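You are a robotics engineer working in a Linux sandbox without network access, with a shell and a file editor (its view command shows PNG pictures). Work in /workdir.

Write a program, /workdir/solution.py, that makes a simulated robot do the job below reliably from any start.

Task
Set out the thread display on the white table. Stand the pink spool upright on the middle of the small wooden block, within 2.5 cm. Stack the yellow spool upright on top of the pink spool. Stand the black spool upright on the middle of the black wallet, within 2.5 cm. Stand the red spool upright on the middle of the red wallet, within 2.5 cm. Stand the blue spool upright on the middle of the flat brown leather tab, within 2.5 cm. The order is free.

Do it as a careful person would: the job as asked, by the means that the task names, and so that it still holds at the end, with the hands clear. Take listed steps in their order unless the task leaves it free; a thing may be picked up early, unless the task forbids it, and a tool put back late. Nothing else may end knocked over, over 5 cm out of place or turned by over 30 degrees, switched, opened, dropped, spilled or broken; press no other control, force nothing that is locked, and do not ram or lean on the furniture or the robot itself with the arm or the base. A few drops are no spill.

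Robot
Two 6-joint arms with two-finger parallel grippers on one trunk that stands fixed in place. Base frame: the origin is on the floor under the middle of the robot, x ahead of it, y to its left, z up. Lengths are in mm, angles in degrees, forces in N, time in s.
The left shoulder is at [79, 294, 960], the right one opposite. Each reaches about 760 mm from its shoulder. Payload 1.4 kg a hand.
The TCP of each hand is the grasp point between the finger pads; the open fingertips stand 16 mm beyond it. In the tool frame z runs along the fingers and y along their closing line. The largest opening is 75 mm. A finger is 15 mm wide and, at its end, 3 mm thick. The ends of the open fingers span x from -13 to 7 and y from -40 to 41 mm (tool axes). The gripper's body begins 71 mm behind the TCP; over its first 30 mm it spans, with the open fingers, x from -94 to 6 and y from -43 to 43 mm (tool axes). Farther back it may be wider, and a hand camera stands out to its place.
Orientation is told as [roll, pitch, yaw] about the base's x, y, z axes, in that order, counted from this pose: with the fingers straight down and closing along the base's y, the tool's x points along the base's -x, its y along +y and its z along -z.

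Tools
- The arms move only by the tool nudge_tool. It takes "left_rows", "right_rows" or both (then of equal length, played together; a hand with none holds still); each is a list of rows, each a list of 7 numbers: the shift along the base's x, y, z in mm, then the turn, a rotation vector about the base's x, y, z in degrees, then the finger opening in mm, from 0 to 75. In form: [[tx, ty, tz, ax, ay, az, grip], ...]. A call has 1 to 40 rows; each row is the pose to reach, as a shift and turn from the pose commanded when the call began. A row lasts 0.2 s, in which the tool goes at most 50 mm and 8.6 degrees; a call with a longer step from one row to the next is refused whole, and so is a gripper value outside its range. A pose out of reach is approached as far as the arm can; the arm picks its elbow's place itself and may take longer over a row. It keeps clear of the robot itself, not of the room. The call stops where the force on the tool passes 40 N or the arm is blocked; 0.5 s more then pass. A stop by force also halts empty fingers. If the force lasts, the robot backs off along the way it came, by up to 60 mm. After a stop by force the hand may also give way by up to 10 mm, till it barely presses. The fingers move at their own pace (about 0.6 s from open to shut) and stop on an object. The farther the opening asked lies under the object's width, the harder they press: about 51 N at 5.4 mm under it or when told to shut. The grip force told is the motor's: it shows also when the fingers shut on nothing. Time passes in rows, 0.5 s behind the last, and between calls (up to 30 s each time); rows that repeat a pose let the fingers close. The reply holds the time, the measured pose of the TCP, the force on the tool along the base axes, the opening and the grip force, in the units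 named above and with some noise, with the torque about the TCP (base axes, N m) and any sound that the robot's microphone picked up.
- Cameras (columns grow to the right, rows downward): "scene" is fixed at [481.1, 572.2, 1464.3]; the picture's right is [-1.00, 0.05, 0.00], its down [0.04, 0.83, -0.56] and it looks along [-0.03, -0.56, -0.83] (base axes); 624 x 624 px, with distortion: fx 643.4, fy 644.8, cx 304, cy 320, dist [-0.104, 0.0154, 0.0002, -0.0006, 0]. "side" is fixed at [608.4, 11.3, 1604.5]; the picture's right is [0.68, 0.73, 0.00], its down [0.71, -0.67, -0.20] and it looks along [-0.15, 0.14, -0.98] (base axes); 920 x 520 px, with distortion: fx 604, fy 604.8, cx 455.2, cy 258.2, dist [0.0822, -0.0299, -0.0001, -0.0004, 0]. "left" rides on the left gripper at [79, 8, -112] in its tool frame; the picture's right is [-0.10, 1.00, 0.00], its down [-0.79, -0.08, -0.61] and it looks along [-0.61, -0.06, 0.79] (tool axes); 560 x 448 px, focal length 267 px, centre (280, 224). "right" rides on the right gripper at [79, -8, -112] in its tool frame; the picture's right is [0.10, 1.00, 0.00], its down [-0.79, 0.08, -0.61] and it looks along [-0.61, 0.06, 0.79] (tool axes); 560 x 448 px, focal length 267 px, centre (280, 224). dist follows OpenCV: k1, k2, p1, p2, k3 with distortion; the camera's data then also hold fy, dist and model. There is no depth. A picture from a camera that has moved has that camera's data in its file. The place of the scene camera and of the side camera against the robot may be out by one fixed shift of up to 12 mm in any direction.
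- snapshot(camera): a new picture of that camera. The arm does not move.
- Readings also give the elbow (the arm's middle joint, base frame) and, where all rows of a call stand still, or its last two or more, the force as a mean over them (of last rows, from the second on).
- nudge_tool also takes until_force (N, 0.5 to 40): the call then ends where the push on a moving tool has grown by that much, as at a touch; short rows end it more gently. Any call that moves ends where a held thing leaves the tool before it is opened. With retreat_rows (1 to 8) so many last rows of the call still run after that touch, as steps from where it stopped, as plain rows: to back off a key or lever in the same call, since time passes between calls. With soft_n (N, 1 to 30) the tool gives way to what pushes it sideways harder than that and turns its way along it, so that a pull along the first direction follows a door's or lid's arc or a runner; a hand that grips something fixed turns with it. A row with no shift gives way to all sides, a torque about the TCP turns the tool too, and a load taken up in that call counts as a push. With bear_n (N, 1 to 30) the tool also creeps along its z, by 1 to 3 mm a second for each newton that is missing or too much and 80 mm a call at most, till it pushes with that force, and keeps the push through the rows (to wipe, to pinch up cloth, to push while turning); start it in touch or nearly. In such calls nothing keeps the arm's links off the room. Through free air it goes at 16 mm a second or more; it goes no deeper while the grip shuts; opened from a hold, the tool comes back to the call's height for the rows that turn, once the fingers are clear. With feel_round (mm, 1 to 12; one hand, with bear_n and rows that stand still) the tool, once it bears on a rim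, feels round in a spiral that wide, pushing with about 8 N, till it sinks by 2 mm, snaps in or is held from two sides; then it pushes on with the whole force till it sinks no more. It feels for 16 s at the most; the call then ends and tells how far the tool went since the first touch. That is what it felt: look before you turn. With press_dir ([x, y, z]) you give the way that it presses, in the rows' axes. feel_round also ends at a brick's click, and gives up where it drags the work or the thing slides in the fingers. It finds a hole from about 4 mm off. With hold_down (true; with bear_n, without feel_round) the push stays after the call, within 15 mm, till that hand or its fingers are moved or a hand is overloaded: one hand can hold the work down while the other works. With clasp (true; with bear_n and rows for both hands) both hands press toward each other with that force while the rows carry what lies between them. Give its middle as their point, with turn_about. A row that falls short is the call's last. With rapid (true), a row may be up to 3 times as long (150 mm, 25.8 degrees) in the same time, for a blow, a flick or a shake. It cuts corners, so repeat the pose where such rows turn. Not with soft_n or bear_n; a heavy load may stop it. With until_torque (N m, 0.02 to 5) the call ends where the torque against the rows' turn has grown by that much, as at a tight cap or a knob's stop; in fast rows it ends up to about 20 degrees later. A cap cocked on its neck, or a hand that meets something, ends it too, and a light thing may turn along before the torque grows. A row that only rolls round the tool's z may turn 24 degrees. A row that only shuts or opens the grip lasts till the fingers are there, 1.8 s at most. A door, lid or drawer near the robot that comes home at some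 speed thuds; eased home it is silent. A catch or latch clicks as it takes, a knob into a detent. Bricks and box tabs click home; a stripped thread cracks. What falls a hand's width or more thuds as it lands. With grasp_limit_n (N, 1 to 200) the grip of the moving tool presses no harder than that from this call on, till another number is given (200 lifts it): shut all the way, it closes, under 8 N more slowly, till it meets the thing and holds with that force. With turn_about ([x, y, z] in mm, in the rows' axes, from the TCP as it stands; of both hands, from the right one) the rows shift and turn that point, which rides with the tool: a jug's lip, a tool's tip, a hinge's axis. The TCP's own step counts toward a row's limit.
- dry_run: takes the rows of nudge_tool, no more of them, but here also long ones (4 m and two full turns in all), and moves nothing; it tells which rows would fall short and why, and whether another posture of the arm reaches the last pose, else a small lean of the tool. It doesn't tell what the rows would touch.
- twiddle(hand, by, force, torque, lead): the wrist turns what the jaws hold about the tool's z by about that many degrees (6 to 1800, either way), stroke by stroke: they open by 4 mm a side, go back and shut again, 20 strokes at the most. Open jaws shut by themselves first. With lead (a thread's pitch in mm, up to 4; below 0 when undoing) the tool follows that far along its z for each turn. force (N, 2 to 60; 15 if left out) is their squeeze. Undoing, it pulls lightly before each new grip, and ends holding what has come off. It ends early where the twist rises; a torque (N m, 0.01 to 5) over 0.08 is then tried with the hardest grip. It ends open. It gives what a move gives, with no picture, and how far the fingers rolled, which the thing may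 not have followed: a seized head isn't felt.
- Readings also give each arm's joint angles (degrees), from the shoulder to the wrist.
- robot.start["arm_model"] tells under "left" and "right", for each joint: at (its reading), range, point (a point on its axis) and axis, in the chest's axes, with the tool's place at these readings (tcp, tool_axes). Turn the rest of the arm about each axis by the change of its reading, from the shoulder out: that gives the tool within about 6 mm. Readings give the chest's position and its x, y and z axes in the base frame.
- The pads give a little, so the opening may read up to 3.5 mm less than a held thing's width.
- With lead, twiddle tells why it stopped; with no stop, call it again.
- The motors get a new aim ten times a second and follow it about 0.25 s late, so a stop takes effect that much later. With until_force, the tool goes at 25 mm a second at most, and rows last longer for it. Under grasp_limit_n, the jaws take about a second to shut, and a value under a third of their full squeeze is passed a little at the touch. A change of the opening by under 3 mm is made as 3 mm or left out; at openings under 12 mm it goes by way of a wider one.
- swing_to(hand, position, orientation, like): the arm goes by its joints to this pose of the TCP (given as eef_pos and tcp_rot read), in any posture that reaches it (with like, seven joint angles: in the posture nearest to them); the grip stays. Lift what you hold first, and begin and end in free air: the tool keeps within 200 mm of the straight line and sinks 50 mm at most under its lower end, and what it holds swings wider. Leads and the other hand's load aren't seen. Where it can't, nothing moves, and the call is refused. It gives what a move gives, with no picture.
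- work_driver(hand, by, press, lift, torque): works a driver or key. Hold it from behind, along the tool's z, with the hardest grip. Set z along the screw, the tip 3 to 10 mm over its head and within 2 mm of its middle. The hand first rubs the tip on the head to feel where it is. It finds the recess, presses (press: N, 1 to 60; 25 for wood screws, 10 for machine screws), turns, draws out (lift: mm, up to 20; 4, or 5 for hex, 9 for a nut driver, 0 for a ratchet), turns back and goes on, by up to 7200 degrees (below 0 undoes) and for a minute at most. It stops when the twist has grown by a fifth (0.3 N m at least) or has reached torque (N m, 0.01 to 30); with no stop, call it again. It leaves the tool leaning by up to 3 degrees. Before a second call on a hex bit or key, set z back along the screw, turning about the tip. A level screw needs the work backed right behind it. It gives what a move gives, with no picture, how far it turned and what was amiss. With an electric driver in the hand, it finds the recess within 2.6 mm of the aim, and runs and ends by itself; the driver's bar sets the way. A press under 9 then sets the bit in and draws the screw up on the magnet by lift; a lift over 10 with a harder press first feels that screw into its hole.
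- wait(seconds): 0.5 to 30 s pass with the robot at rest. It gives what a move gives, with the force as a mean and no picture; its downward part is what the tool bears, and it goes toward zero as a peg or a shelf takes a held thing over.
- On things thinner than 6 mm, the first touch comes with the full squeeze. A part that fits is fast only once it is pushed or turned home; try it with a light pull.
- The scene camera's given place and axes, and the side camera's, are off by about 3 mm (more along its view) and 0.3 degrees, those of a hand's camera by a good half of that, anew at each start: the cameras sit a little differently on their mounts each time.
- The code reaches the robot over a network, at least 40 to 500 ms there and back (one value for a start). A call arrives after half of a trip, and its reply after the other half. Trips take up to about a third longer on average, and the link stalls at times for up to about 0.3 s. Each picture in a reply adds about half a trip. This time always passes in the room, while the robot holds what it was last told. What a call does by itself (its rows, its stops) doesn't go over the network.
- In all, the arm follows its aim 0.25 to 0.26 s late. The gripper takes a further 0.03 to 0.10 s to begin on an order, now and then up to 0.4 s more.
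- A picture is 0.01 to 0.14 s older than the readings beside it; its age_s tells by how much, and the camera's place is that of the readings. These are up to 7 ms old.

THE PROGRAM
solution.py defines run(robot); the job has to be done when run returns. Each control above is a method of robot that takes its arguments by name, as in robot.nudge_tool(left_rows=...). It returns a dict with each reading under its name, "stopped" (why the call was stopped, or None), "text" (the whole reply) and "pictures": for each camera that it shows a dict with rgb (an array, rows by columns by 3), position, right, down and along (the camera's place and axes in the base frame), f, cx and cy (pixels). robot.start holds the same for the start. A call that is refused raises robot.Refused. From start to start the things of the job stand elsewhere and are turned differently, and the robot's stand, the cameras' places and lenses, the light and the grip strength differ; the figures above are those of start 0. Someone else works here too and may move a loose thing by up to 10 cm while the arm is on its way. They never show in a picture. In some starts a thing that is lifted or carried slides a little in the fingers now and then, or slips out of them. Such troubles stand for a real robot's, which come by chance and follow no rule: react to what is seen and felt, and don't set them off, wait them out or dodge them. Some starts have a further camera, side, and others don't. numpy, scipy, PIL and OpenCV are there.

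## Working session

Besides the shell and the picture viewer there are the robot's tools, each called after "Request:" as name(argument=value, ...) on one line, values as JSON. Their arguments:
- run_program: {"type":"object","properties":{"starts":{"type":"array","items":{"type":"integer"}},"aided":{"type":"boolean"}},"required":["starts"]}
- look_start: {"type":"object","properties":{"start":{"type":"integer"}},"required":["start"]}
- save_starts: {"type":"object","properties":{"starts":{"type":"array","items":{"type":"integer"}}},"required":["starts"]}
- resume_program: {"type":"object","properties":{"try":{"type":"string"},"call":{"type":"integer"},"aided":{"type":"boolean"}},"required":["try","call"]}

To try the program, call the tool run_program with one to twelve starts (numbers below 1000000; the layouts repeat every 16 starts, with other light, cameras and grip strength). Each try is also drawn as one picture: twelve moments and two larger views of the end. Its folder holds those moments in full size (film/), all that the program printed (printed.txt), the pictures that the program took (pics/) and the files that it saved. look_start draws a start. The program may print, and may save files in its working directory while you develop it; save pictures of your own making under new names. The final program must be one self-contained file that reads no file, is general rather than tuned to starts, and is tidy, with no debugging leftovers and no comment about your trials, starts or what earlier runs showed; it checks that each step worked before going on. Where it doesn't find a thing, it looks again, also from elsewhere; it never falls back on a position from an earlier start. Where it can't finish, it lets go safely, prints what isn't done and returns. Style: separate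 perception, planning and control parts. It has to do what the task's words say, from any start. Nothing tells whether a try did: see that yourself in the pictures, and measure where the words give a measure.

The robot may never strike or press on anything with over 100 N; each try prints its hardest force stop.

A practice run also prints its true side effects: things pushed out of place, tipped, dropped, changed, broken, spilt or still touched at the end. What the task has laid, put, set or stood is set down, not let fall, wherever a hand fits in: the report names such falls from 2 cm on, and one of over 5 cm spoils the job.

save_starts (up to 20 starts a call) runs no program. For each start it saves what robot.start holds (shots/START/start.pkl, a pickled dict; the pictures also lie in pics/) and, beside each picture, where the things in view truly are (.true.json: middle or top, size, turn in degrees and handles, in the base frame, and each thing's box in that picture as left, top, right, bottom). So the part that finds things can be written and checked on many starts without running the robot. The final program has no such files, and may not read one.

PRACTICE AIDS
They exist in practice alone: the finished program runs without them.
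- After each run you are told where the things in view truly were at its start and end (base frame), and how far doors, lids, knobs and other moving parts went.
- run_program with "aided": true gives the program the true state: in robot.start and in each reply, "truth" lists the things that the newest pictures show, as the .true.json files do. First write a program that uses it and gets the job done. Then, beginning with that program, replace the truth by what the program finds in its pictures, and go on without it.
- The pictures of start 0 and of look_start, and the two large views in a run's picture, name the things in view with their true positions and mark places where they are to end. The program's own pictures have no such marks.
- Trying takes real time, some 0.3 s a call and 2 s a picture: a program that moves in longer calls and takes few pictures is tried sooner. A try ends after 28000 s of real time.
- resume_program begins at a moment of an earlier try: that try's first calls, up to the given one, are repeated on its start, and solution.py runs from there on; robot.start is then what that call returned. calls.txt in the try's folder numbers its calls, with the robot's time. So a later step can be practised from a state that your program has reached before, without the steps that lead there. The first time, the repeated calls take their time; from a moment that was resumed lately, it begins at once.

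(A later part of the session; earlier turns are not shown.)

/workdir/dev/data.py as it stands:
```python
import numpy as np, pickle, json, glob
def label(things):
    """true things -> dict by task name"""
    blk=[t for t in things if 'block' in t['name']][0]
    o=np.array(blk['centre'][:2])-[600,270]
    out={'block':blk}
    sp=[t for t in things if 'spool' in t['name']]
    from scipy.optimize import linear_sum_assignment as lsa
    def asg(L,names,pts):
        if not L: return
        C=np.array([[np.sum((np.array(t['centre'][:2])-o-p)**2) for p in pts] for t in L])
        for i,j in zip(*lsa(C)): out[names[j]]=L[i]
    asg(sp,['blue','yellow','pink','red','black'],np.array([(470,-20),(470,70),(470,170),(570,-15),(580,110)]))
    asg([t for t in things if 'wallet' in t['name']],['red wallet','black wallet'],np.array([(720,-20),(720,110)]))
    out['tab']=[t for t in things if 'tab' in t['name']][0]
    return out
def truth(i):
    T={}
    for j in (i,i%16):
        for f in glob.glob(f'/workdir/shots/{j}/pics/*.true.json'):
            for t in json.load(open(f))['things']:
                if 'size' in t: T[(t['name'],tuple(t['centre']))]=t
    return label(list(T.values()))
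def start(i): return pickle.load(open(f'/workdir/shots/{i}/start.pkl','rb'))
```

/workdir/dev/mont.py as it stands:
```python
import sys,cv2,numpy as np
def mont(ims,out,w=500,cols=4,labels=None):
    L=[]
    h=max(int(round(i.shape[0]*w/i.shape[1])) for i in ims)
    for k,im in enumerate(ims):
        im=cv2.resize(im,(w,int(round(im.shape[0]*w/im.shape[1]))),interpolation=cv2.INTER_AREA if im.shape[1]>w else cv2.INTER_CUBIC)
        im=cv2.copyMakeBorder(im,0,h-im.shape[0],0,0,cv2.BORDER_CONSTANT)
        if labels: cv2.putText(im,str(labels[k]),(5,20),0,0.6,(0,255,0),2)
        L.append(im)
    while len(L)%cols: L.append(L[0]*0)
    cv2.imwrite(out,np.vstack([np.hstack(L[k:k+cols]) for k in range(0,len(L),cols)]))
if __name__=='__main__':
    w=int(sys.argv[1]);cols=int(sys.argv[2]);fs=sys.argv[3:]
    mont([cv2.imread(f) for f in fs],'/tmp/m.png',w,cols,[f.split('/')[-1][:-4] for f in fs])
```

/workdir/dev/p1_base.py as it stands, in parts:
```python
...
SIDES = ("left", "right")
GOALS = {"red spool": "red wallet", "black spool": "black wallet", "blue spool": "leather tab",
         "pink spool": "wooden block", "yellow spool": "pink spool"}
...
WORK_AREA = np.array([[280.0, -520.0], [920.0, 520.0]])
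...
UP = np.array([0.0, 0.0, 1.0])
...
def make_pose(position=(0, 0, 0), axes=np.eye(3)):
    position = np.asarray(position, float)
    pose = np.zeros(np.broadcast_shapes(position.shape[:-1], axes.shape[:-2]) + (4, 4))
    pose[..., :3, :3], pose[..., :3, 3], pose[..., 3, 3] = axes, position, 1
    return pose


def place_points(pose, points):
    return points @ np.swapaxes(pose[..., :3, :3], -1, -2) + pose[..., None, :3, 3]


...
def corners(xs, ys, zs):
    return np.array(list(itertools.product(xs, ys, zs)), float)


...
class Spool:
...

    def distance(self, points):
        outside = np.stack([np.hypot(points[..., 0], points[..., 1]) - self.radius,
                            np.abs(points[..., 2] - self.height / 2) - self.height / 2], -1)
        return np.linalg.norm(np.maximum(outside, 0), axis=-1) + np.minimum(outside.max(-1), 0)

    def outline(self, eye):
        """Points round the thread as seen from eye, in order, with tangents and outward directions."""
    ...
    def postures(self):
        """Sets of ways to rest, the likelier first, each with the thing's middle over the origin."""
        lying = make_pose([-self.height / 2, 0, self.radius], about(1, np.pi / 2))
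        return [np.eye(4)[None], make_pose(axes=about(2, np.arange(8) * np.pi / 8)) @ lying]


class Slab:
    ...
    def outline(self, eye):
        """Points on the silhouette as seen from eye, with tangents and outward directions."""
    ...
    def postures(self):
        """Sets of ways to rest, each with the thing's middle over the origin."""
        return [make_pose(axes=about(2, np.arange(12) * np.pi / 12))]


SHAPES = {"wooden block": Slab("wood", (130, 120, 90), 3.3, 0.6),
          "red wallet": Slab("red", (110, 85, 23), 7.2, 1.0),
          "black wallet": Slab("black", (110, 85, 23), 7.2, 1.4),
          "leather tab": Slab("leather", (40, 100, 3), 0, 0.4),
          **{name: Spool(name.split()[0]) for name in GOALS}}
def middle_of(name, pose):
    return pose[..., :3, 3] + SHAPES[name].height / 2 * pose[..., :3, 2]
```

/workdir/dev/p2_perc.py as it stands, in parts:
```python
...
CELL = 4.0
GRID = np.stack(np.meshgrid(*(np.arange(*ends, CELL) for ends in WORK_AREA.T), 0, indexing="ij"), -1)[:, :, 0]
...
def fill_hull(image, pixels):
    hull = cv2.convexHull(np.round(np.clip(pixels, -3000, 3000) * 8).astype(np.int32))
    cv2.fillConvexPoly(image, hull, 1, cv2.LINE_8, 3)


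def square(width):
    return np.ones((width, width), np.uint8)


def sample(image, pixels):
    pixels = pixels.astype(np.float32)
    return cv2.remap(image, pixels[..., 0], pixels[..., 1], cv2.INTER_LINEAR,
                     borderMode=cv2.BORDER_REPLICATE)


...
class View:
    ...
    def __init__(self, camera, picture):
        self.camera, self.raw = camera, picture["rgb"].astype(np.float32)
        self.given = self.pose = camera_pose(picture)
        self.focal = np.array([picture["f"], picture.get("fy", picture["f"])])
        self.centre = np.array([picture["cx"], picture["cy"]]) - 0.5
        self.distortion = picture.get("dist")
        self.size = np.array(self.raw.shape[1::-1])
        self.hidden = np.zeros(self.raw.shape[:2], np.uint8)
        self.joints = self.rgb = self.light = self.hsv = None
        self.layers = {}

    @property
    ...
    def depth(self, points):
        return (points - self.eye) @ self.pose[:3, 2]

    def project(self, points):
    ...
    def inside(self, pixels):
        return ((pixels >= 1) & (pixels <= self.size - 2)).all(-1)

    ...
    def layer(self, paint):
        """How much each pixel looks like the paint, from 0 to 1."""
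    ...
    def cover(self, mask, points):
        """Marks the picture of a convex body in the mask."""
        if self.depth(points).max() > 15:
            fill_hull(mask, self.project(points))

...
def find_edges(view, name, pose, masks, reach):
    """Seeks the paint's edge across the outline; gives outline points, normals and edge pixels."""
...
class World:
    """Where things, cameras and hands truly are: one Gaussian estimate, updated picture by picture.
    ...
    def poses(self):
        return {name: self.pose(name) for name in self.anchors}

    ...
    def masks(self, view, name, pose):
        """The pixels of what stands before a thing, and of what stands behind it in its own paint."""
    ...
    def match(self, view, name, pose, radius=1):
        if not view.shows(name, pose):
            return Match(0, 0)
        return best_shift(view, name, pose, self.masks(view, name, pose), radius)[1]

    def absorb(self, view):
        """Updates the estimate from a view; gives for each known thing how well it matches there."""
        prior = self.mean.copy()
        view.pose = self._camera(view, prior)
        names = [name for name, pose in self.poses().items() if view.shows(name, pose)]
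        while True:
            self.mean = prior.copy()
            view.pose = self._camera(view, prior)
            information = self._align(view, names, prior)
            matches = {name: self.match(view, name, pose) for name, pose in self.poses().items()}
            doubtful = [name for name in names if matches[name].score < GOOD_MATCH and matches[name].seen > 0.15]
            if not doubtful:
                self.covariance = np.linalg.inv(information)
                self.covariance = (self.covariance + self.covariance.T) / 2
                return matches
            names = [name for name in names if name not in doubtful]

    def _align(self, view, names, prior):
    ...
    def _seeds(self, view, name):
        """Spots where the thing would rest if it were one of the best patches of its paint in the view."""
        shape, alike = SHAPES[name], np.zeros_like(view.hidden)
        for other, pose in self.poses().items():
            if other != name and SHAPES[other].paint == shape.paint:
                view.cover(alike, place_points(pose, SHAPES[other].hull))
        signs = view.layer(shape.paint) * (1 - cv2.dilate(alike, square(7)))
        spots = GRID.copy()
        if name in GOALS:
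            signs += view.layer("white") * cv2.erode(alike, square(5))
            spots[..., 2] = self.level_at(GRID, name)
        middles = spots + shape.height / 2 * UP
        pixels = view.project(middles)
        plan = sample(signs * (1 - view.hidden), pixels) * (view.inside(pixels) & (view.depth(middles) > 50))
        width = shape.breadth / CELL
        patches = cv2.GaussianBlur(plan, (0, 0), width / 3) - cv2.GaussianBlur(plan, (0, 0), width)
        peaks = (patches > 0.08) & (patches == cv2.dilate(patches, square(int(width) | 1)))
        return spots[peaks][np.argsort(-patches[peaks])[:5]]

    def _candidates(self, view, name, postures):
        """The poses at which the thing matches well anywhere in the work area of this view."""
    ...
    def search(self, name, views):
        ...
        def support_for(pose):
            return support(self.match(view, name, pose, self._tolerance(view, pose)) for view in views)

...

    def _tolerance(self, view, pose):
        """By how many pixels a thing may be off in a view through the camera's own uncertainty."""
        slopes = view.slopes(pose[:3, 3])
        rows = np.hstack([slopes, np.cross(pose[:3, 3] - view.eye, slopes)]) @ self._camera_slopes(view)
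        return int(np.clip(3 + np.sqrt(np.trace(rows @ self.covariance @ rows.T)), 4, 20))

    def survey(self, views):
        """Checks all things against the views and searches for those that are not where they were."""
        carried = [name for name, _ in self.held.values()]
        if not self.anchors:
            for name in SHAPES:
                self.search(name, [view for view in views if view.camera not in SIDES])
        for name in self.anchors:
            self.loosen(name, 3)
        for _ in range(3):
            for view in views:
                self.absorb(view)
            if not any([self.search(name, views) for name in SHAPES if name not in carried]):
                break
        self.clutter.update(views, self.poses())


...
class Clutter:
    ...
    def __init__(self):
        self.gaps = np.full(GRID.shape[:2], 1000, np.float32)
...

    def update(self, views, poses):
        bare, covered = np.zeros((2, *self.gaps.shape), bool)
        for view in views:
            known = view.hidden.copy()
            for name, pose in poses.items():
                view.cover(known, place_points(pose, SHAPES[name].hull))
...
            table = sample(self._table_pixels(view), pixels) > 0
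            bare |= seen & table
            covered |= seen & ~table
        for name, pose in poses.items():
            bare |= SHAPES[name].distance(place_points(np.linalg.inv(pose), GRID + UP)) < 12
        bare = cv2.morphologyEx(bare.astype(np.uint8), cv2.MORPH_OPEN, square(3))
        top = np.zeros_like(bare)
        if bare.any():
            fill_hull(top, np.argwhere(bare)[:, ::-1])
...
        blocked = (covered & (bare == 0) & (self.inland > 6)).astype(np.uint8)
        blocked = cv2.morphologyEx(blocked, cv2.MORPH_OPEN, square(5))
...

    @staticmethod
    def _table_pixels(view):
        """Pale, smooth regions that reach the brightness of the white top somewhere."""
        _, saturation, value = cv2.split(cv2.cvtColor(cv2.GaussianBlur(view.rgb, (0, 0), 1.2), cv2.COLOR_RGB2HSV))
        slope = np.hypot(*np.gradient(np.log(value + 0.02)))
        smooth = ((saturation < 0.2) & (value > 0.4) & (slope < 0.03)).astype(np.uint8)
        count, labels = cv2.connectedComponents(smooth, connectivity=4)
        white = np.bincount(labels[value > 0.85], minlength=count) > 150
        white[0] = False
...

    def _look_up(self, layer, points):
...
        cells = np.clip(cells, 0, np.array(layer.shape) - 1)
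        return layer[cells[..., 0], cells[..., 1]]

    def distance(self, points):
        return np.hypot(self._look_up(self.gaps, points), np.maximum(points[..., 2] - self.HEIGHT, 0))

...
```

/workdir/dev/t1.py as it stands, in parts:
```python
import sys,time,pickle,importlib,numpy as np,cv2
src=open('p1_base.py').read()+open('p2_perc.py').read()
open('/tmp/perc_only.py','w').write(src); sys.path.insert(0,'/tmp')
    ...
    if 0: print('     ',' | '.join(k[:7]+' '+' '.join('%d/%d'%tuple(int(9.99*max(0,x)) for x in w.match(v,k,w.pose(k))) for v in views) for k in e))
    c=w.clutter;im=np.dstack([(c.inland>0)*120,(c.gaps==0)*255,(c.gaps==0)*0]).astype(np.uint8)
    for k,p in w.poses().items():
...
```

View /tmp/m1.png

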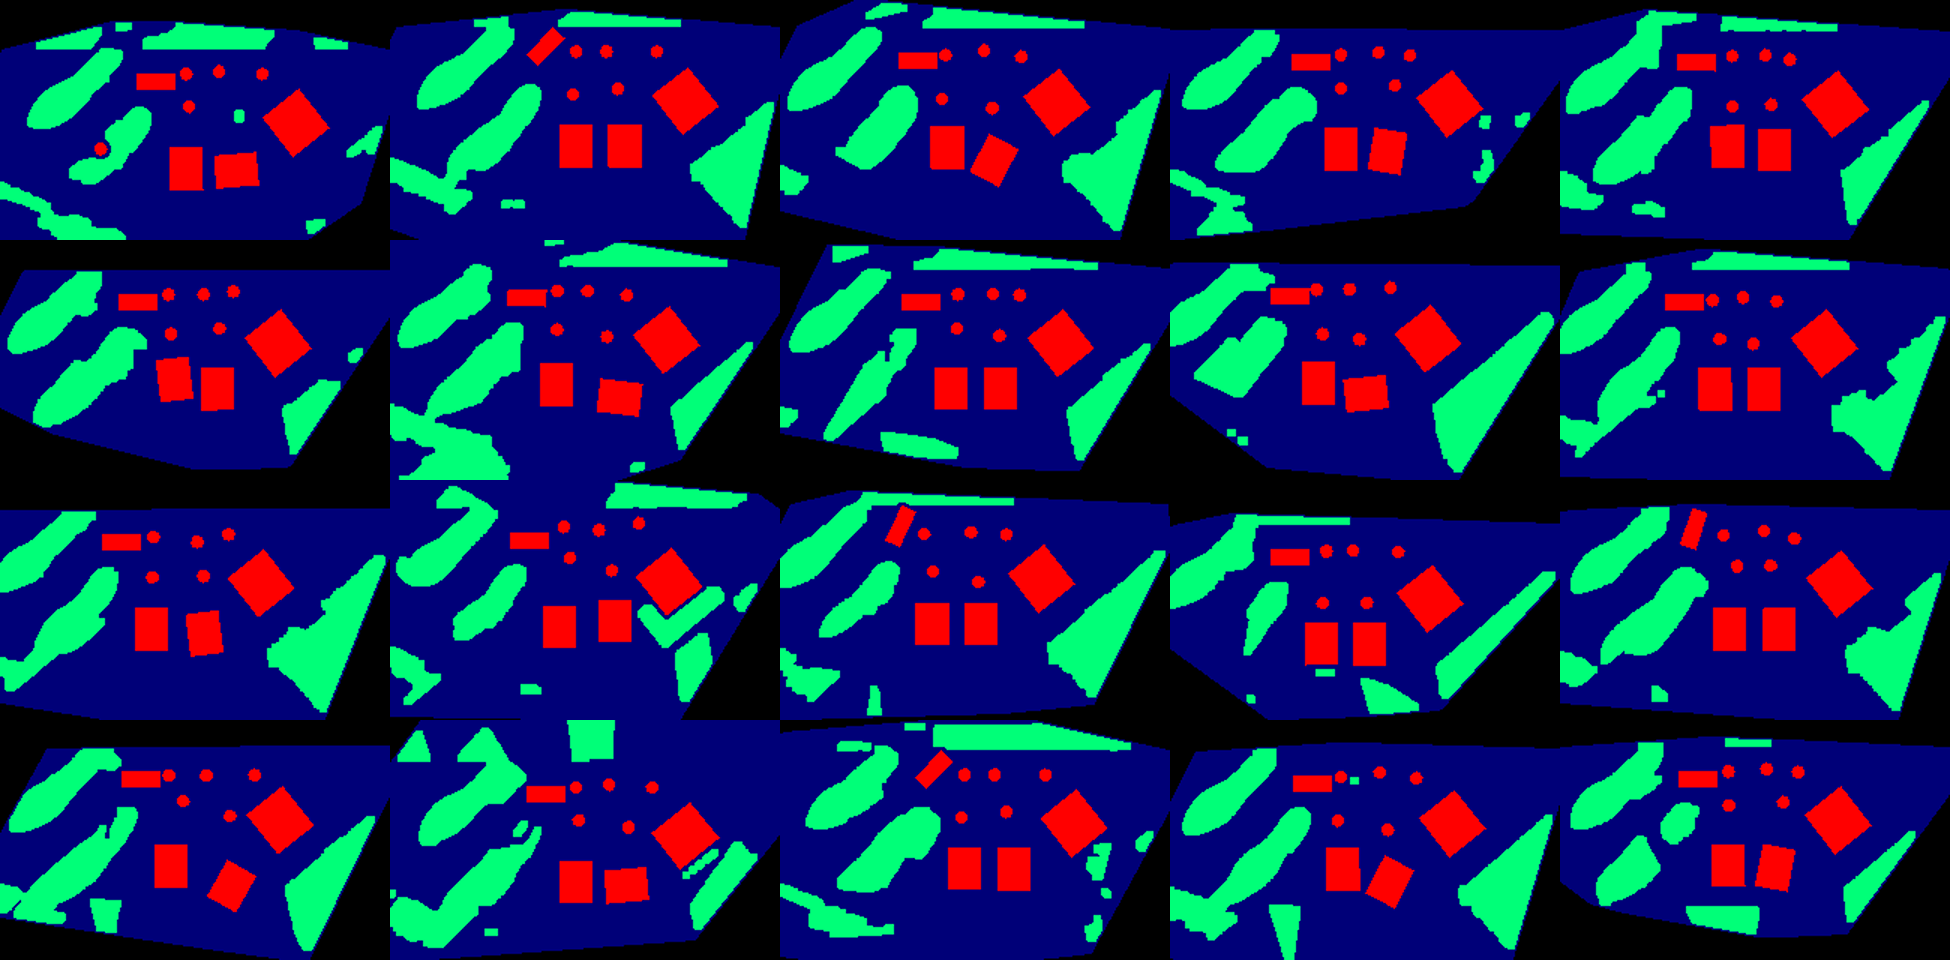

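```bash
cd /workdir/dev; python3 - <<'EOF'
s=open('p2_perc.py').read()
def between(s,a,b,new):
    i=s.index(a); j=s.index(b,i); return s[:i]+new+s[j:]
s=s.replace("width / 3) - cv2.GaussianBlur(plan, (0, 0), width)","width / 3) - 1.6 * cv2.GaussianBlur(plan, (0, 0), width)").replace("patches > 0.08","patches > 0.05").replace("[peaks])[:5]]","[peaks])[:7]]")
s=between(s,'    def update(self, views, poses):','    @staticmethod','''    def update(self, views, poses):
        bare, covered = np.zeros((2, *self.gaps.shape), int)
        for view in views:
            known = view.hidden.copy()
            for name, pose in poses.items():
                view.cover(known, place_points(pose, SHAPES[name].hull))
            pixels = view.project(GRID)
            seen = view.inside(pixels) & (view.depth(GRID) > 50) & (sample(known, pixels) == 0)
            table = sample(self._table_pixels(view), pixels) > 0
            bare += seen & table
            covered += seen & ~table
        for name, pose in poses.items():
            near = SHAPES[name].distance(place_points(np.linalg.inv(pose), GRID + UP))
            bare[near < 20] += 1
            bare[near < 0], covered[near < 0] = 2, 0
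        surely_bare = opened((bare > 1) & (covered == 0), 5)
        top = np.zeros_like(surely_bare)
        if surely_bare.any():
            fill_hull(top, np.argwhere(surely_bare)[:, ::-1])
        self.inland = CELL * cv2.distanceTransform(top, cv2.DIST_L2, 5)
        blocked = opened((covered > 0) & (opened(bare > 0, 3) == 0) & (self.inland > 6), 5)
        self.gaps = np.minimum(CELL * cv2.distanceTransform(1 - blocked, cv2.DIST_L2, 5), 1000)

''')
s=s.replace('''def sample(image, pixels):''','''def opened(mask, width):
    """The mask without its parts narrower than width."""
    return cv2.morphologyEx(mask.astype(np.uint8), cv2.MORPH_OPEN, square(width))


def sample(image, pixels):''')
open('p2_perc.py','w').write(s)
EOF
python3 t1.py side $(seq 0 19) > /tmp/a.txt; cp /tmp/m.png /tmp/m1.png; cat /tmp/a.txt
```

```text
0 8.1s table 1.0 shift [ 5.8 -4.7] worst (np.float64(380.7), 'black spool') missing [] []
1 4.7s table 0.4 shift [-4.  -5.5] worst (np.float64(1.5), 'black wallet') missing [] []
2 3.8s table -0.7 shift [ 0.7 -5.3] worst (np.float64(1.1), 'red wallet') missing [] []
3 4.7s table -1.0 shift [4. 3.] worst (np.float64(1.9), 'black wallet') missing [] []
4 6.1s table 0.9 shift [ 6.7 -9.2] worst (np.float64(1.8), 'wooden block') missing [] []
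5 8.5s table 1.3 shift [ 3.9 -2.2] worst (np.float64(1.5), 'pink spool') missing [] []
6 6.2s table 2.8 shift [-5.5 -5.6] worst (np.float64(1.5), 'red wallet') missing [] []
7 4.3s table -1.3 shift [2.4 5.5] worst (np.float64(1.2), 'black wallet') missing [] []
8 6.8s table 7.5 shift [-10.9  -4.3] worst (np.float64(4.6), 'black wallet') missing [] []
9 4.9s table 4.1 shift [ 4.4 11.6] worst (np.float64(1.5), 'black wallet') missing [] []
10 4.9s table 2.3 shift [3.8 3. ] worst (np.float64(1.8), 'black wallet') missing [] []
11 8.8s table 1.9 shift [-1.   1.4] worst (np.float64(2.7), 'black wallet') missing [] []
12 4.5s table 3.3 shift [-7.9  3.6] worst (np.float64(1.4), 'wooden block') missing [] []
13 3.7s table 0.4 shift [-5.8  0.4] worst (np.float64(0.9), 'leather tab') missing [] []
14 3.6s table -3.0 shift [4.8 1.6] worst (np.float64(1.8), 'leather tab') missing [] []
15 6.8s table 3.4 shift [-3.4  3.7] worst (np.float64(1.9), 'black wallet') missing [] []
16 9.2s table 9.4 shift [-12.3  -5.3] worst (np.float64(5.7), 'black wallet') missing [] []
17 10.0s table 7.6 shift [ 4.2 -9.6] worst (np.float64(1.5), 'wooden block') missing [] []
18 5.5s table 4.5 shift [5.5 9.7] worst (np.float64(1.7), 'wooden block') missing [] []
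19 5.2s table -0.1 shift [-4.3 -2.1] worst (np.float64(1.3), 'wooden block') missing [] []
```

View /tmp/m1.png

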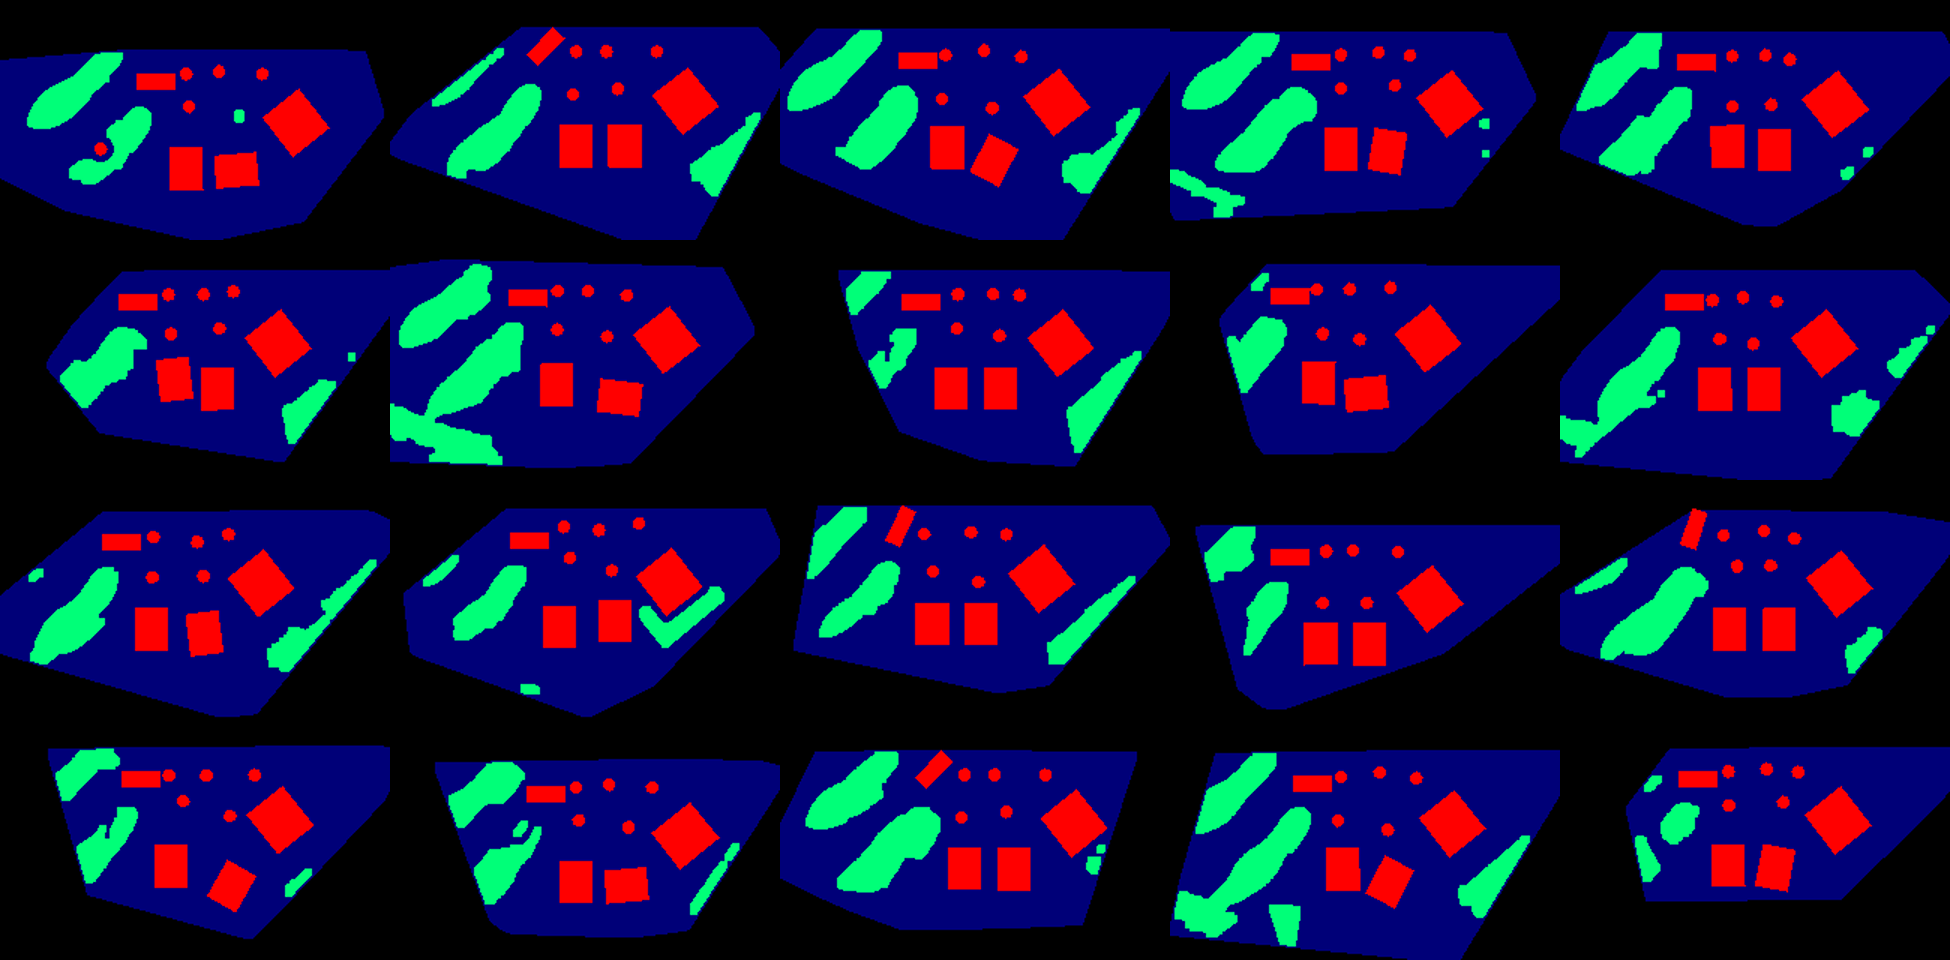

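```bash
cd /workdir/dev; python3 - <<'EOF'
s=open('p2_perc.py').read()
def between(s,a,b,new):
    i=s.index(a); j=s.index(b,i); return s[:i]+new+s[j:]
s=between(s,'        surely_bare = opened(','    @staticmethod','''        surely_bare = opened((bare > 1) & (covered == 0), 5) > 0
        self.front_edge = GRID[surely_bare, 0].min() if surely_bare.any() else self.front_edge
        blocked = opened((covered > 0) & (opened(bare > 0, 3) == 0) & (GRID[..., 0] > self.front_edge), 5)
        self.gaps = np.minimum(CELL * cv2.distanceTransform(1 - blocked, cv2.DIST_L2, 5), 1000)

''')
s=s.replace("        self.inland = np.zeros(GRID.shape[:2], np.float32)\n","        self.front_edge = WORK_AREA[0, 0]\n")
s=s[:s.index('    def _look_up(')]+'''    def distance(self, points):
        cells = np.round((points[..., :2] - WORK_AREA[0]) / CELL).astype(int)
        cells = np.clip(cells, 0, np.array(self.gaps.shape) - 1)
        return np.hypot(self.gaps[cells[..., 0], cells[..., 1]], np.maximum(points[..., 2] - self.HEIGHT, 0))
'''
open('p2_perc.py','w').write(s)
EOF
sed -i 's/(c.inland>0)/(GRID[...,0]>c.front_edge)/' t1.py
cat > t4.py <<'EOF'
import sys,time,pickle,importlib,numpy as np,cv2
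src=open('p1_base.py').read()+open('p2_perc.py').read()
open('/tmp/perc_only.py','w').write(src); sys.path.insert(0,'/tmp')
from perc_only import *
import data
np.set_printoptions(suppress=True,precision=1,linewidth=200)
st=data.start(0);st['pictures'].pop('side')
w=World(st);views=[w.view(c,p) for c,p in sorted(st['pictures'].items(),key=lambda x:x[0] in SIDES)]
w.survey(views);n='black spool'
print(w.pose(n)[:3,3],[w.match(v,n,w.pose(n)) for v in views])
for v in views:
    print(v.camera,w._seeds(v,n).tolist())
    for p in w._candidates(v,n,SHAPES[n].postures()[0]):
        print('   ',p[:3,3],[np.round(w.match(u,n,p,w._tolerance(u,p)),2).tolist() for u in views])
EOF
python3 t4.py
```

```text
[ 675.5 -253.2   -0. ] [Match(score=np.float64(0.8148714378134146), seen=np.float64(1.0)), Match(score=np.float64(0.33999999999999964), seen=np.float64(2.931282000560742e-18)), Match(score=np.float64(0.39519682531980305), seen=np.float64(1.0))]
scene [[664.0, -240.0, 0.0], [580.0, 128.0, 0.0], [464.0, -208.0, 0.0], [592.0, -188.0, 0.0], [664.0, 312.0, 0.0], [644.0, 340.0, 0.0], [916.0, -500.0, 0.0]]
    [ 674.4 -249.9    0. ] [[0.83, 1.0], [0.76, 0.99], [0.7, 1.0]]
    [579.6 115.7   0. ] [[0.81, 1.0], [0.33, 0.0], [0.67, 1.0]]
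    [ 589.  -199.8    0. ] [[0.64, 1.0], [0.44, 0.03], [0.02, 1.0]]
    [677.7 300.    0. ] [[0.63, 0.52], [0.39, 0.0], [0.45, 0.0]]
    [669.9 314.5   0. ] [[0.54, 0.59], [0.46, 0.0], [0.34, 0.0]]
right [[808.0, 516.0, 0.0], [752.0, -520.0, 0.0], [704.0, -204.0, 0.0], [544.0, -332.0, 0.0], [372.0, 292.0, 0.0], [424.0, -216.0, 0.0], [368.0, -52.0, 0.0]]
    [843.1 541.2   0. ] [[0, 0], [0.48, 0.0], [0.34, 0.0]]
    [ 785.6 -528.2    0. ] [[0.22, 1.0], [0.48, 0.11], [0.3, 0.55]]
    [ 721.4 -206.9    0. ] [[0.26, 1.0], [0.77, 0.99], [0.12, 1.0]]
    [ 555.7 -334.2    0. ] [[0.41, 1.0], [0.62, 1.0], [0.16, 0.99]]
    [376.8 308.8   0. ] [[0.35, 0.43], [0.64, 0.89], [0.47, 0.53]]
    [385.2  -5.4   0. ] [[0.38, 0.01], [0.67, 0.75], [0.01, 1.0]]
left [[688.0, -232.0, 0.0], [568.0, 120.0, 0.0], [380.0, 104.0, 0.0], [832.0, -324.0, 0.0], [420.0, -196.0, 0.0], [536.0, -340.0, 0.0], [760.0, -492.0, 0.0]]
    [ 712.2 -241.6    0. ] [[0.71, 1.0], [0.75, 0.99], [0.73, 1.0]]
    [580.6 116.2   0. ] [[0.82, 1.0], [0.33, 0.0], [0.65, 1.0]]
    [390.5  90.8   0. ] [[0.03, 1.0], [0.59, 1.0], [0.8, 0.61]]
    [ 460.4 -220.5    0. ] [[0.34, 0.0], [0.35, 0.01], [0.46, 1.0]]
    [ 542.  -365.2   -0. ] [[0.49, 1.0], [0.61, 1.0], [0.39, 0.45]]
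    [ 781.9 -543.1    0. ] [[0.23, 1.0], [0.38, 0.1], [0.41, 0.24]]
```

```bash
cd /workdir/dev; cat >> t4.py <<'EOF'
from mont import mont
ims=[]
for P in ([674.4,-249.9,0],[712,-241,0],[580,116,0]):
  for v in views:
    p=make_pose(P);px=v.project(middle_of(n,p)).astype(int)
    A=cv2.copyMakeBorder(np.dstack([np.clip(v.rgb[...,::-1]*220,0,255),v.layer('black')*255,v.layer('white')*255,v.hidden*255]).astype(np.uint8)[...,:3],40,40,40,40,0)
    B=cv2.copyMakeBorder(np.dstack([v.layer('black')*255,v.layer('white')*120,v.hidden*255]).astype(np.uint8),40,40,40,40,0)
    c=lambda I:cv2.resize(I[px[1]:px[1]+80,px[0]:px[0]+80],None,fx=4,fy=4,interpolation=cv2.INTER_NEAREST)
    a,b=c(A),c(B)
    for q in v.outline(n,p)[1]: cv2.circle(a,tuple(((q-px+40.5)*4).astype(int)),1,(0,255,0))
    ims.append(np.hstack([a,b]))
mont(ims,'/tmp/m.png',640,3)
EOF
python3 t4.py >/dev/null
```

```text
(no output)
```

View /tmp/m.png

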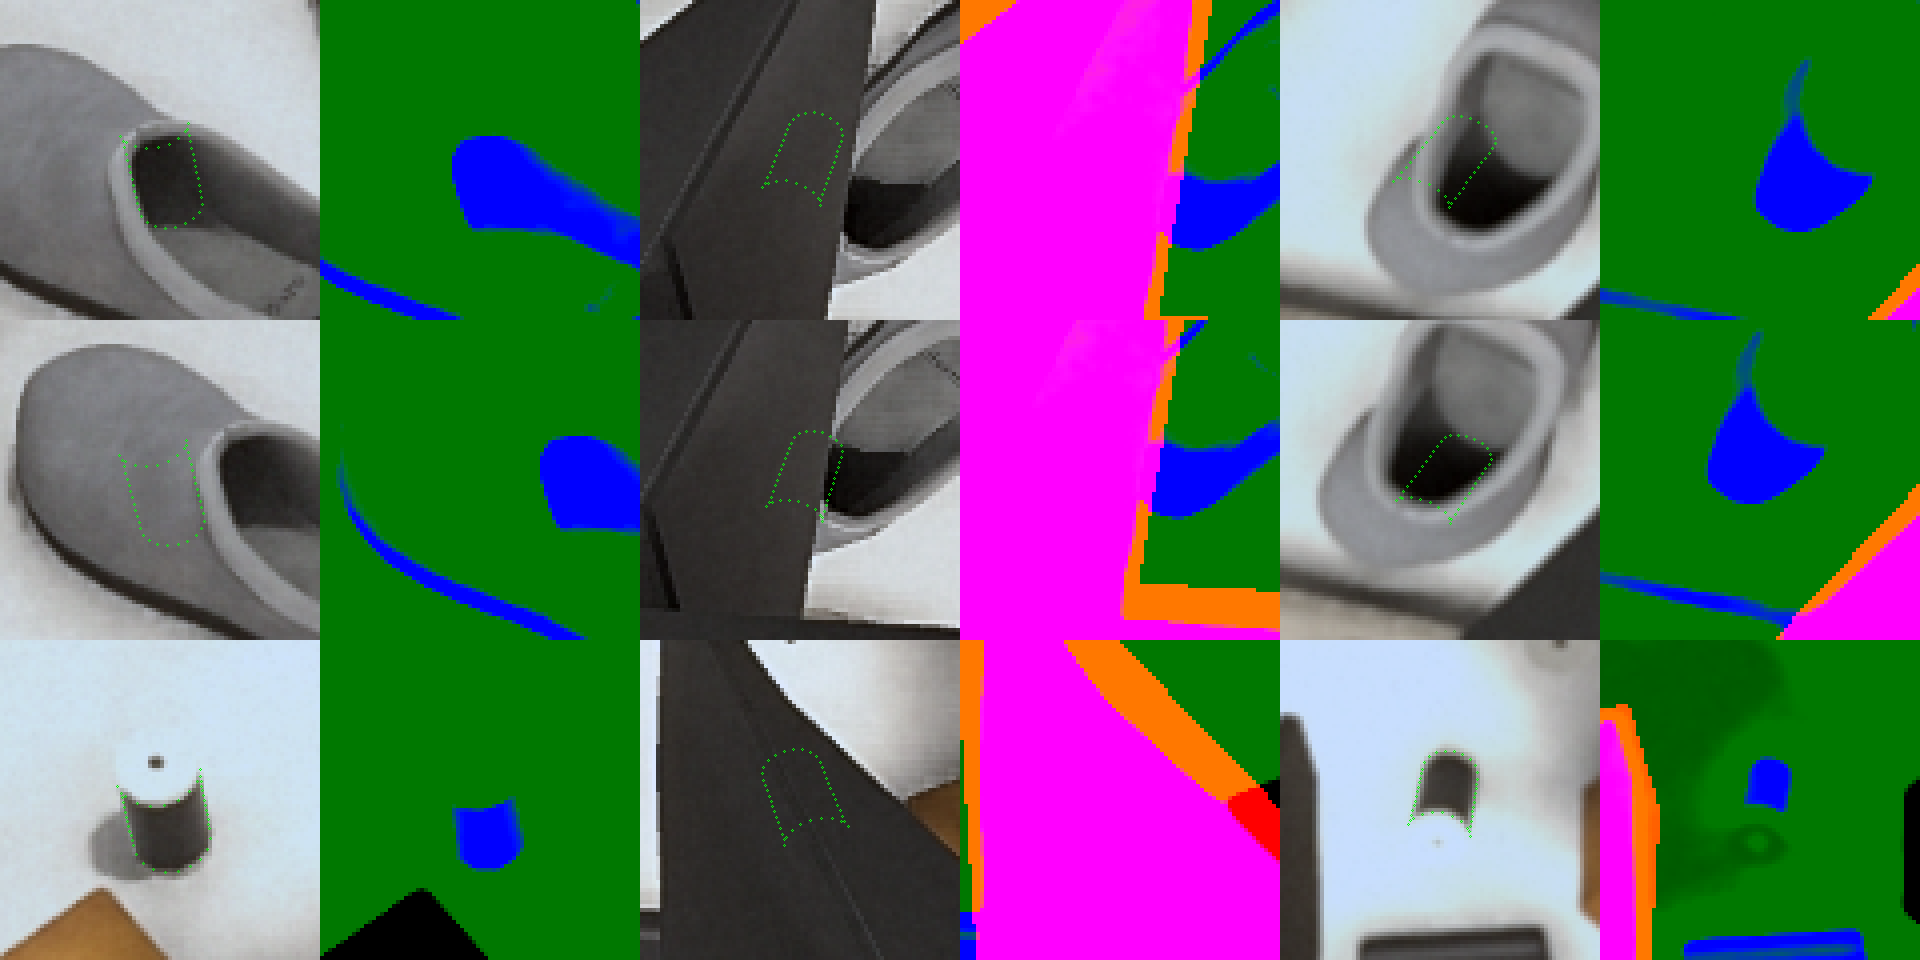

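```bash
cd /workdir/dev; python3 - <<'EOF'
s=open('p2_perc.py').read()
def between(s,a,b,new):
    i=s.index(a); j=s.index(b,i); return s[:i]+new+s[j:]
s=between(s,'    def _tolerance(','    def survey(','')
s=s.replace('self._tolerance(view, pose)','view.tolerance')
s=s.replace("        self.layers = {}\n","        self.layers, self.tolerance = {}, 18\n")
s=s.replace('''                self.covariance = (self.covariance + self.covariance.T) / 2
''','''                self.covariance = (self.covariance + self.covariance.T) / 2
                if sum(matches[name].seen for name in names) > 1.5:
                    view.tolerance = 4
''')
open('p2_perc.py','w').write(s)
EOF
python3 t1.py side $(seq 0 19) > /tmp/a.txt & python3 t1.py scene,side $(seq 0 19) > /tmp/b.txt; wait; cat /tmp/a.txt /tmp/b.txt
```

```text
0 7.5s table 1.4 shift [ 4.  -4.6] worst (np.float64(377.6), 'black spool') missing [] []
1 3.3s table 0.4 shift [-4.  -5.5] worst (np.float64(1.5), 'black wallet') missing [] []
2 4.1s table -0.7 shift [ 0.7 -5.3] worst (np.float64(1.1), 'red wallet') missing [] []
3 5.7s table -1.0 shift [4. 3.] worst (np.float64(1.9), 'black wallet') missing [] []
4 7.7s table 0.9 shift [ 6.7 -9.2] worst (np.float64(1.8), 'wooden block') missing [] []
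5 7.8s table 1.3 shift [ 3.9 -2.2] worst (np.float64(1.5), 'pink spool') missing [] []
6 6.6s table 2.8 shift [-5.5 -5.6] worst (np.float64(1.5), 'red wallet') missing [] []
7 3.7s table -1.3 shift [2.4 5.5] worst (np.float64(1.2), 'black wallet') missing [] []
8 5.7s table 7.5 shift [-10.9  -4.3] worst (np.float64(4.6), 'black wallet') missing [] []
9 3.3s table 4.1 shift [ 4.4 11.6] worst (np.float64(1.5), 'black wallet') missing [] []
10 3.3s table 2.3 shift [3.8 3. ] worst (np.float64(1.8), 'black wallet') missing [] []
11 9.2s table 1.9 shift [-1.   1.4] worst (np.float64(2.7), 'black wallet') missing [] []
12 6.2s table 3.3 shift [-7.9  3.6] worst (np.float64(1.4), 'wooden block') missing [] []
13 5.7s table 0.4 shift [-5.8  0.4] worst (np.float64(0.9), 'leather tab') missing [] []
14 5.1s table -3.0 shift [4.8 1.6] worst (np.float64(1.8), 'leather tab') missing [] []
15 6.4s table 3.4 shift [-3.4  3.7] worst (np.float64(1.9), 'black wallet') missing [] []
16 10.2s table 9.4 shift [-12.3  -5.3] worst (np.float64(5.7), 'black wallet') missing [] []
17 11.7s table 7.6 shift [ 4.2 -9.6] worst (np.float64(1.5), 'wooden block') missing [] []
18 6.1s table 4.5 shift [5.5 9.7] worst (np.float64(1.7), 'wooden block') missing [] []
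19 4.9s table -0.1 shift [-4.3 -2.1] worst (np.float64(1.3), 'wooden block') missing [] []
0 9.8s table 5.1 shift [-5.1  6.6] worst (np.float64(418.4), 'black spool') missing [] ['black spool']
1 7.3s table -0.3 shift [-1.6 -1.5] worst (np.float64(7.5), 'wooden block') missing [] []
2 11.2s table -3.0 shift [22.2 12.8] worst (np.float64(12.8), 'wooden block') missing [] []
3 16.4s table 12.3 shift [25.2 12.2] worst (np.float64(158.7), 'black spool') missing [] ['black spool']
4 15.2s table 0.4 shift [3.6 9. ] worst (np.float64(395.3), 'black spool') missing [] ['black spool']
5 8.5s table 3.6 shift [ 0.9 -5.8] worst (np.float64(4.7), 'wooden block') missing [] []
6 7.7s table 2.7 shift [ 4.7 -0.7] worst (np.float64(4.2), 'black wallet') missing [] []
7 7.2s table 1.0 shift [  0.7 -13.7] worst (np.float64(4.4), 'red wallet') missing [] []
8 6.1s table -2.9 shift [17.7  8.8] worst (np.float64(3.8), 'black wallet') missing [] []
9 8.0s table 1.3 shift [ -5.  -30.6] worst (np.float64(21.2), 'wooden block') missing [] []
10 3.8s table -4.2 shift [ 14.8 -12.5] worst (np.float64(9.9), 'leather tab') missing [] []
11 5.7s table 0.4 shift [  2.8 -20.6] worst (np.float64(17.2), 'red wallet') missing [] []
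12 9.4s table 3.8 shift [ -1.8 -12.6] worst (np.float64(365.8), 'black spool') missing [] []
13 7.9s table 7.7 shift [ -2.9 -18.1] worst (np.float64(38.4), 'black spool') missing ['black wallet'] ['black spool']
14 9.6s table -6.8 shift [ 13.  -13.3] worst (np.float64(344.1), 'black spool') missing [] ['black spool']
15 10.7s table 9.8 shift [-20.  -21.5] worst (np.float64(523.6), 'black spool') missing [] ['black spool']
16 9.3s table 6.9 shift [-13.    6.7] worst (np.float64(4.5), 'red wallet') missing [] []
17 4.6s table 0.7 shift [ 2.4 -0.3] worst (np.float64(3.7), 'leather tab') missing [] []
18 13.0s table 9.5 shift [-32.1 -31.8] worst (np.float64(474.4), 'black spool') missing ['yellow spool'] ['black spool', 'red spool']
19 4.6s table -9.1 shift [21.8 -5.4] worst (np.float64(13.4), 'wooden block') missing [] []
```

```bash
cd /workdir/dev; cat > t5.py <<'EOF'
import sys,time,pickle,importlib,numpy as np,cv2
src=open('p1_base.py').read()+open('p2_perc.py').read()
open('/tmp/perc_only5.py','w').write(src); sys.path.insert(0,'/tmp')
from perc_only5 import *
import data
np.set_printoptions(suppress=True,precision=2,linewidth=200)
out=[]
for i in map(int,sys.argv[2:]):
    st=data.start(i)
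    w=World(st);views=[w.view(c,p) for c,p in sorted(st['pictures'].items(),key=lambda x:x[0] in SIDES)]
    w.survey(views)
    for n in GOALS:
      true=w.pose(n)
      for v in views:
        for k,post in enumerate(SHAPES[n].postures()):
          if k and n[:3] not in('bla','red'): continue
          for p in w._candidates(v,n,post):
            m=w.match(v,n,p)
            if m.score<0.5 or m.seen<0.4: continue
            mk=w.masks(v,n,p)
            pts,nor,e=find_edges(v,n,p,mk,2);px=v.outline(n,p)[1];vis=((sample(mk.hidden,px[None])[0]==0)&v.inside(px)).sum()
            miss=((e-v.project(pts))*nor).sum(1)
            share=(np.abs(miss-np.median(miss))<0.6).sum()/max(vis,1) if len(miss) else 0
            ang=np.arange(8)*np.pi/4;ring=np.vstack([[0,0,56],np.c_[8*np.cos(ang),8*np.sin(ang),56+0*ang]])
            q=v.project(place_points(p,ring));sh=corners(range(-2,3),range(-2,3),[0])[:,:2]
            val=sample(v.rgb.mean(2),q[None]+sh[:,None]);dot=((val[:,1:].min(1)-val[:,0])/val[:,1:].mean(1)).max()
            out.append((i,n,v.camera,k,np.linalg.norm(middle_of(n,p)-middle_of(n,true))<25,m.score,m.seen,share,dot,val[12,1:].mean()))
pickle.dump(out,open(sys.argv[1],'wb'))
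EOF
python3 t5.py /tmp/o1.pkl $(seq 1 10) & python3 t5.py /tmp/o2.pkl $(seq 11 19); wait
python3 - <<'EOF'
import pickle,numpy as np
np.set_printoptions(suppress=True,precision=2,linewidth=200)
o=pickle.load(open('/tmp/o1.pkl','rb'))+pickle.load(open('/tmp/o2.pkl','rb'))
for n in sorted({r[1] for r in o}):
  for k in (0,1):
    for t in (True,False):
        A=np.array([r[5:] for r in o if r[1]==n and r[3]==k and r[4]==t])
        if len(A): print(n,'lying' if k else 'stand',t,len(A),*[ '%s %s'%(f,np.percentile(A[:,j],[2,10,50,90,98])) for j,f in ((0,'score'),(2,'edge'),(3,'dot'),(4,'cap'))])
EOF
```

```text
black spool stand True 43 score [0.72 0.83 0.9  0.94 0.96] edge [0.57 0.65 0.74 0.81 0.82] dot [-0.    0.29  0.59  0.75  0.83] cap [0.5  0.88 1.02 1.06 1.07]
black spool stand False 138 score [0.51 0.54 0.65 0.76 0.81] edge [0.05 0.07 0.17 0.3  0.4 ] dot [-0.44 -0.24 -0.02  0.04  0.09] cap [0.17 0.32 0.57 0.93 1.01]
black spool lying True 40 score [0.53 0.6  0.77 0.92 0.97] edge [0.27 0.33 0.43 0.55 0.68] dot [-0.09 -0.08  0.01  0.07  0.11] cap [0.2  0.25 0.51 0.98 1.02]
black spool lying False 275 score [0.51 0.53 0.66 0.78 0.84] edge [0.07 0.12 0.21 0.4  0.56] dot [-0.21 -0.14 -0.03  0.05  0.17] cap [0.15 0.22 0.41 0.79 0.95]
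blue spool stand True 57 score [0.58 0.71 0.88 0.95 0.97] edge [0.25 0.47 0.67 0.76 0.79] dot [0.43 0.51 0.73 0.85 0.88] cap [0.61 0.72 0.99 1.08 1.09]
pink spool stand True 59 score [0.91 0.94 0.98 0.98 0.98] edge [0.38 0.5  0.62 0.71 0.78] dot [0.37 0.46 0.63 0.78 0.89] cap [0.58 0.68 0.95 1.04 1.07]
pink spool stand False 6 score [0.52 0.55 0.62 0.67 0.68] edge [0.05 0.07 0.12 0.61 0.62] dot [-0.05 -0.04 -0.    0.81  0.84] cap [0.85 0.85 0.98 1.03 1.04]
red spool stand True 53 score [0.68 0.77 0.86 0.94 0.95] edge [0.43 0.59 0.71 0.81 0.83] dot [0.06 0.31 0.62 0.8  0.81] cap [0.7  0.89 1.02 1.06 1.07]
red spool lying True 43 score [0.51 0.59 0.74 0.87 0.93] edge [0.29 0.33 0.43 0.5  0.69] dot [-0.21 -0.07 -0.01  0.06  0.1 ] cap [0.23 0.42 0.61 0.99 1.  ]
yellow spool stand True 58 score [0.61 0.73 0.83 0.89 0.93] edge [0.34 0.46 0.56 0.7  0.78] dot [0.12 0.44 0.67 0.77 0.81] cap [0.89 0.99 1.03 1.07 1.1 ]
```

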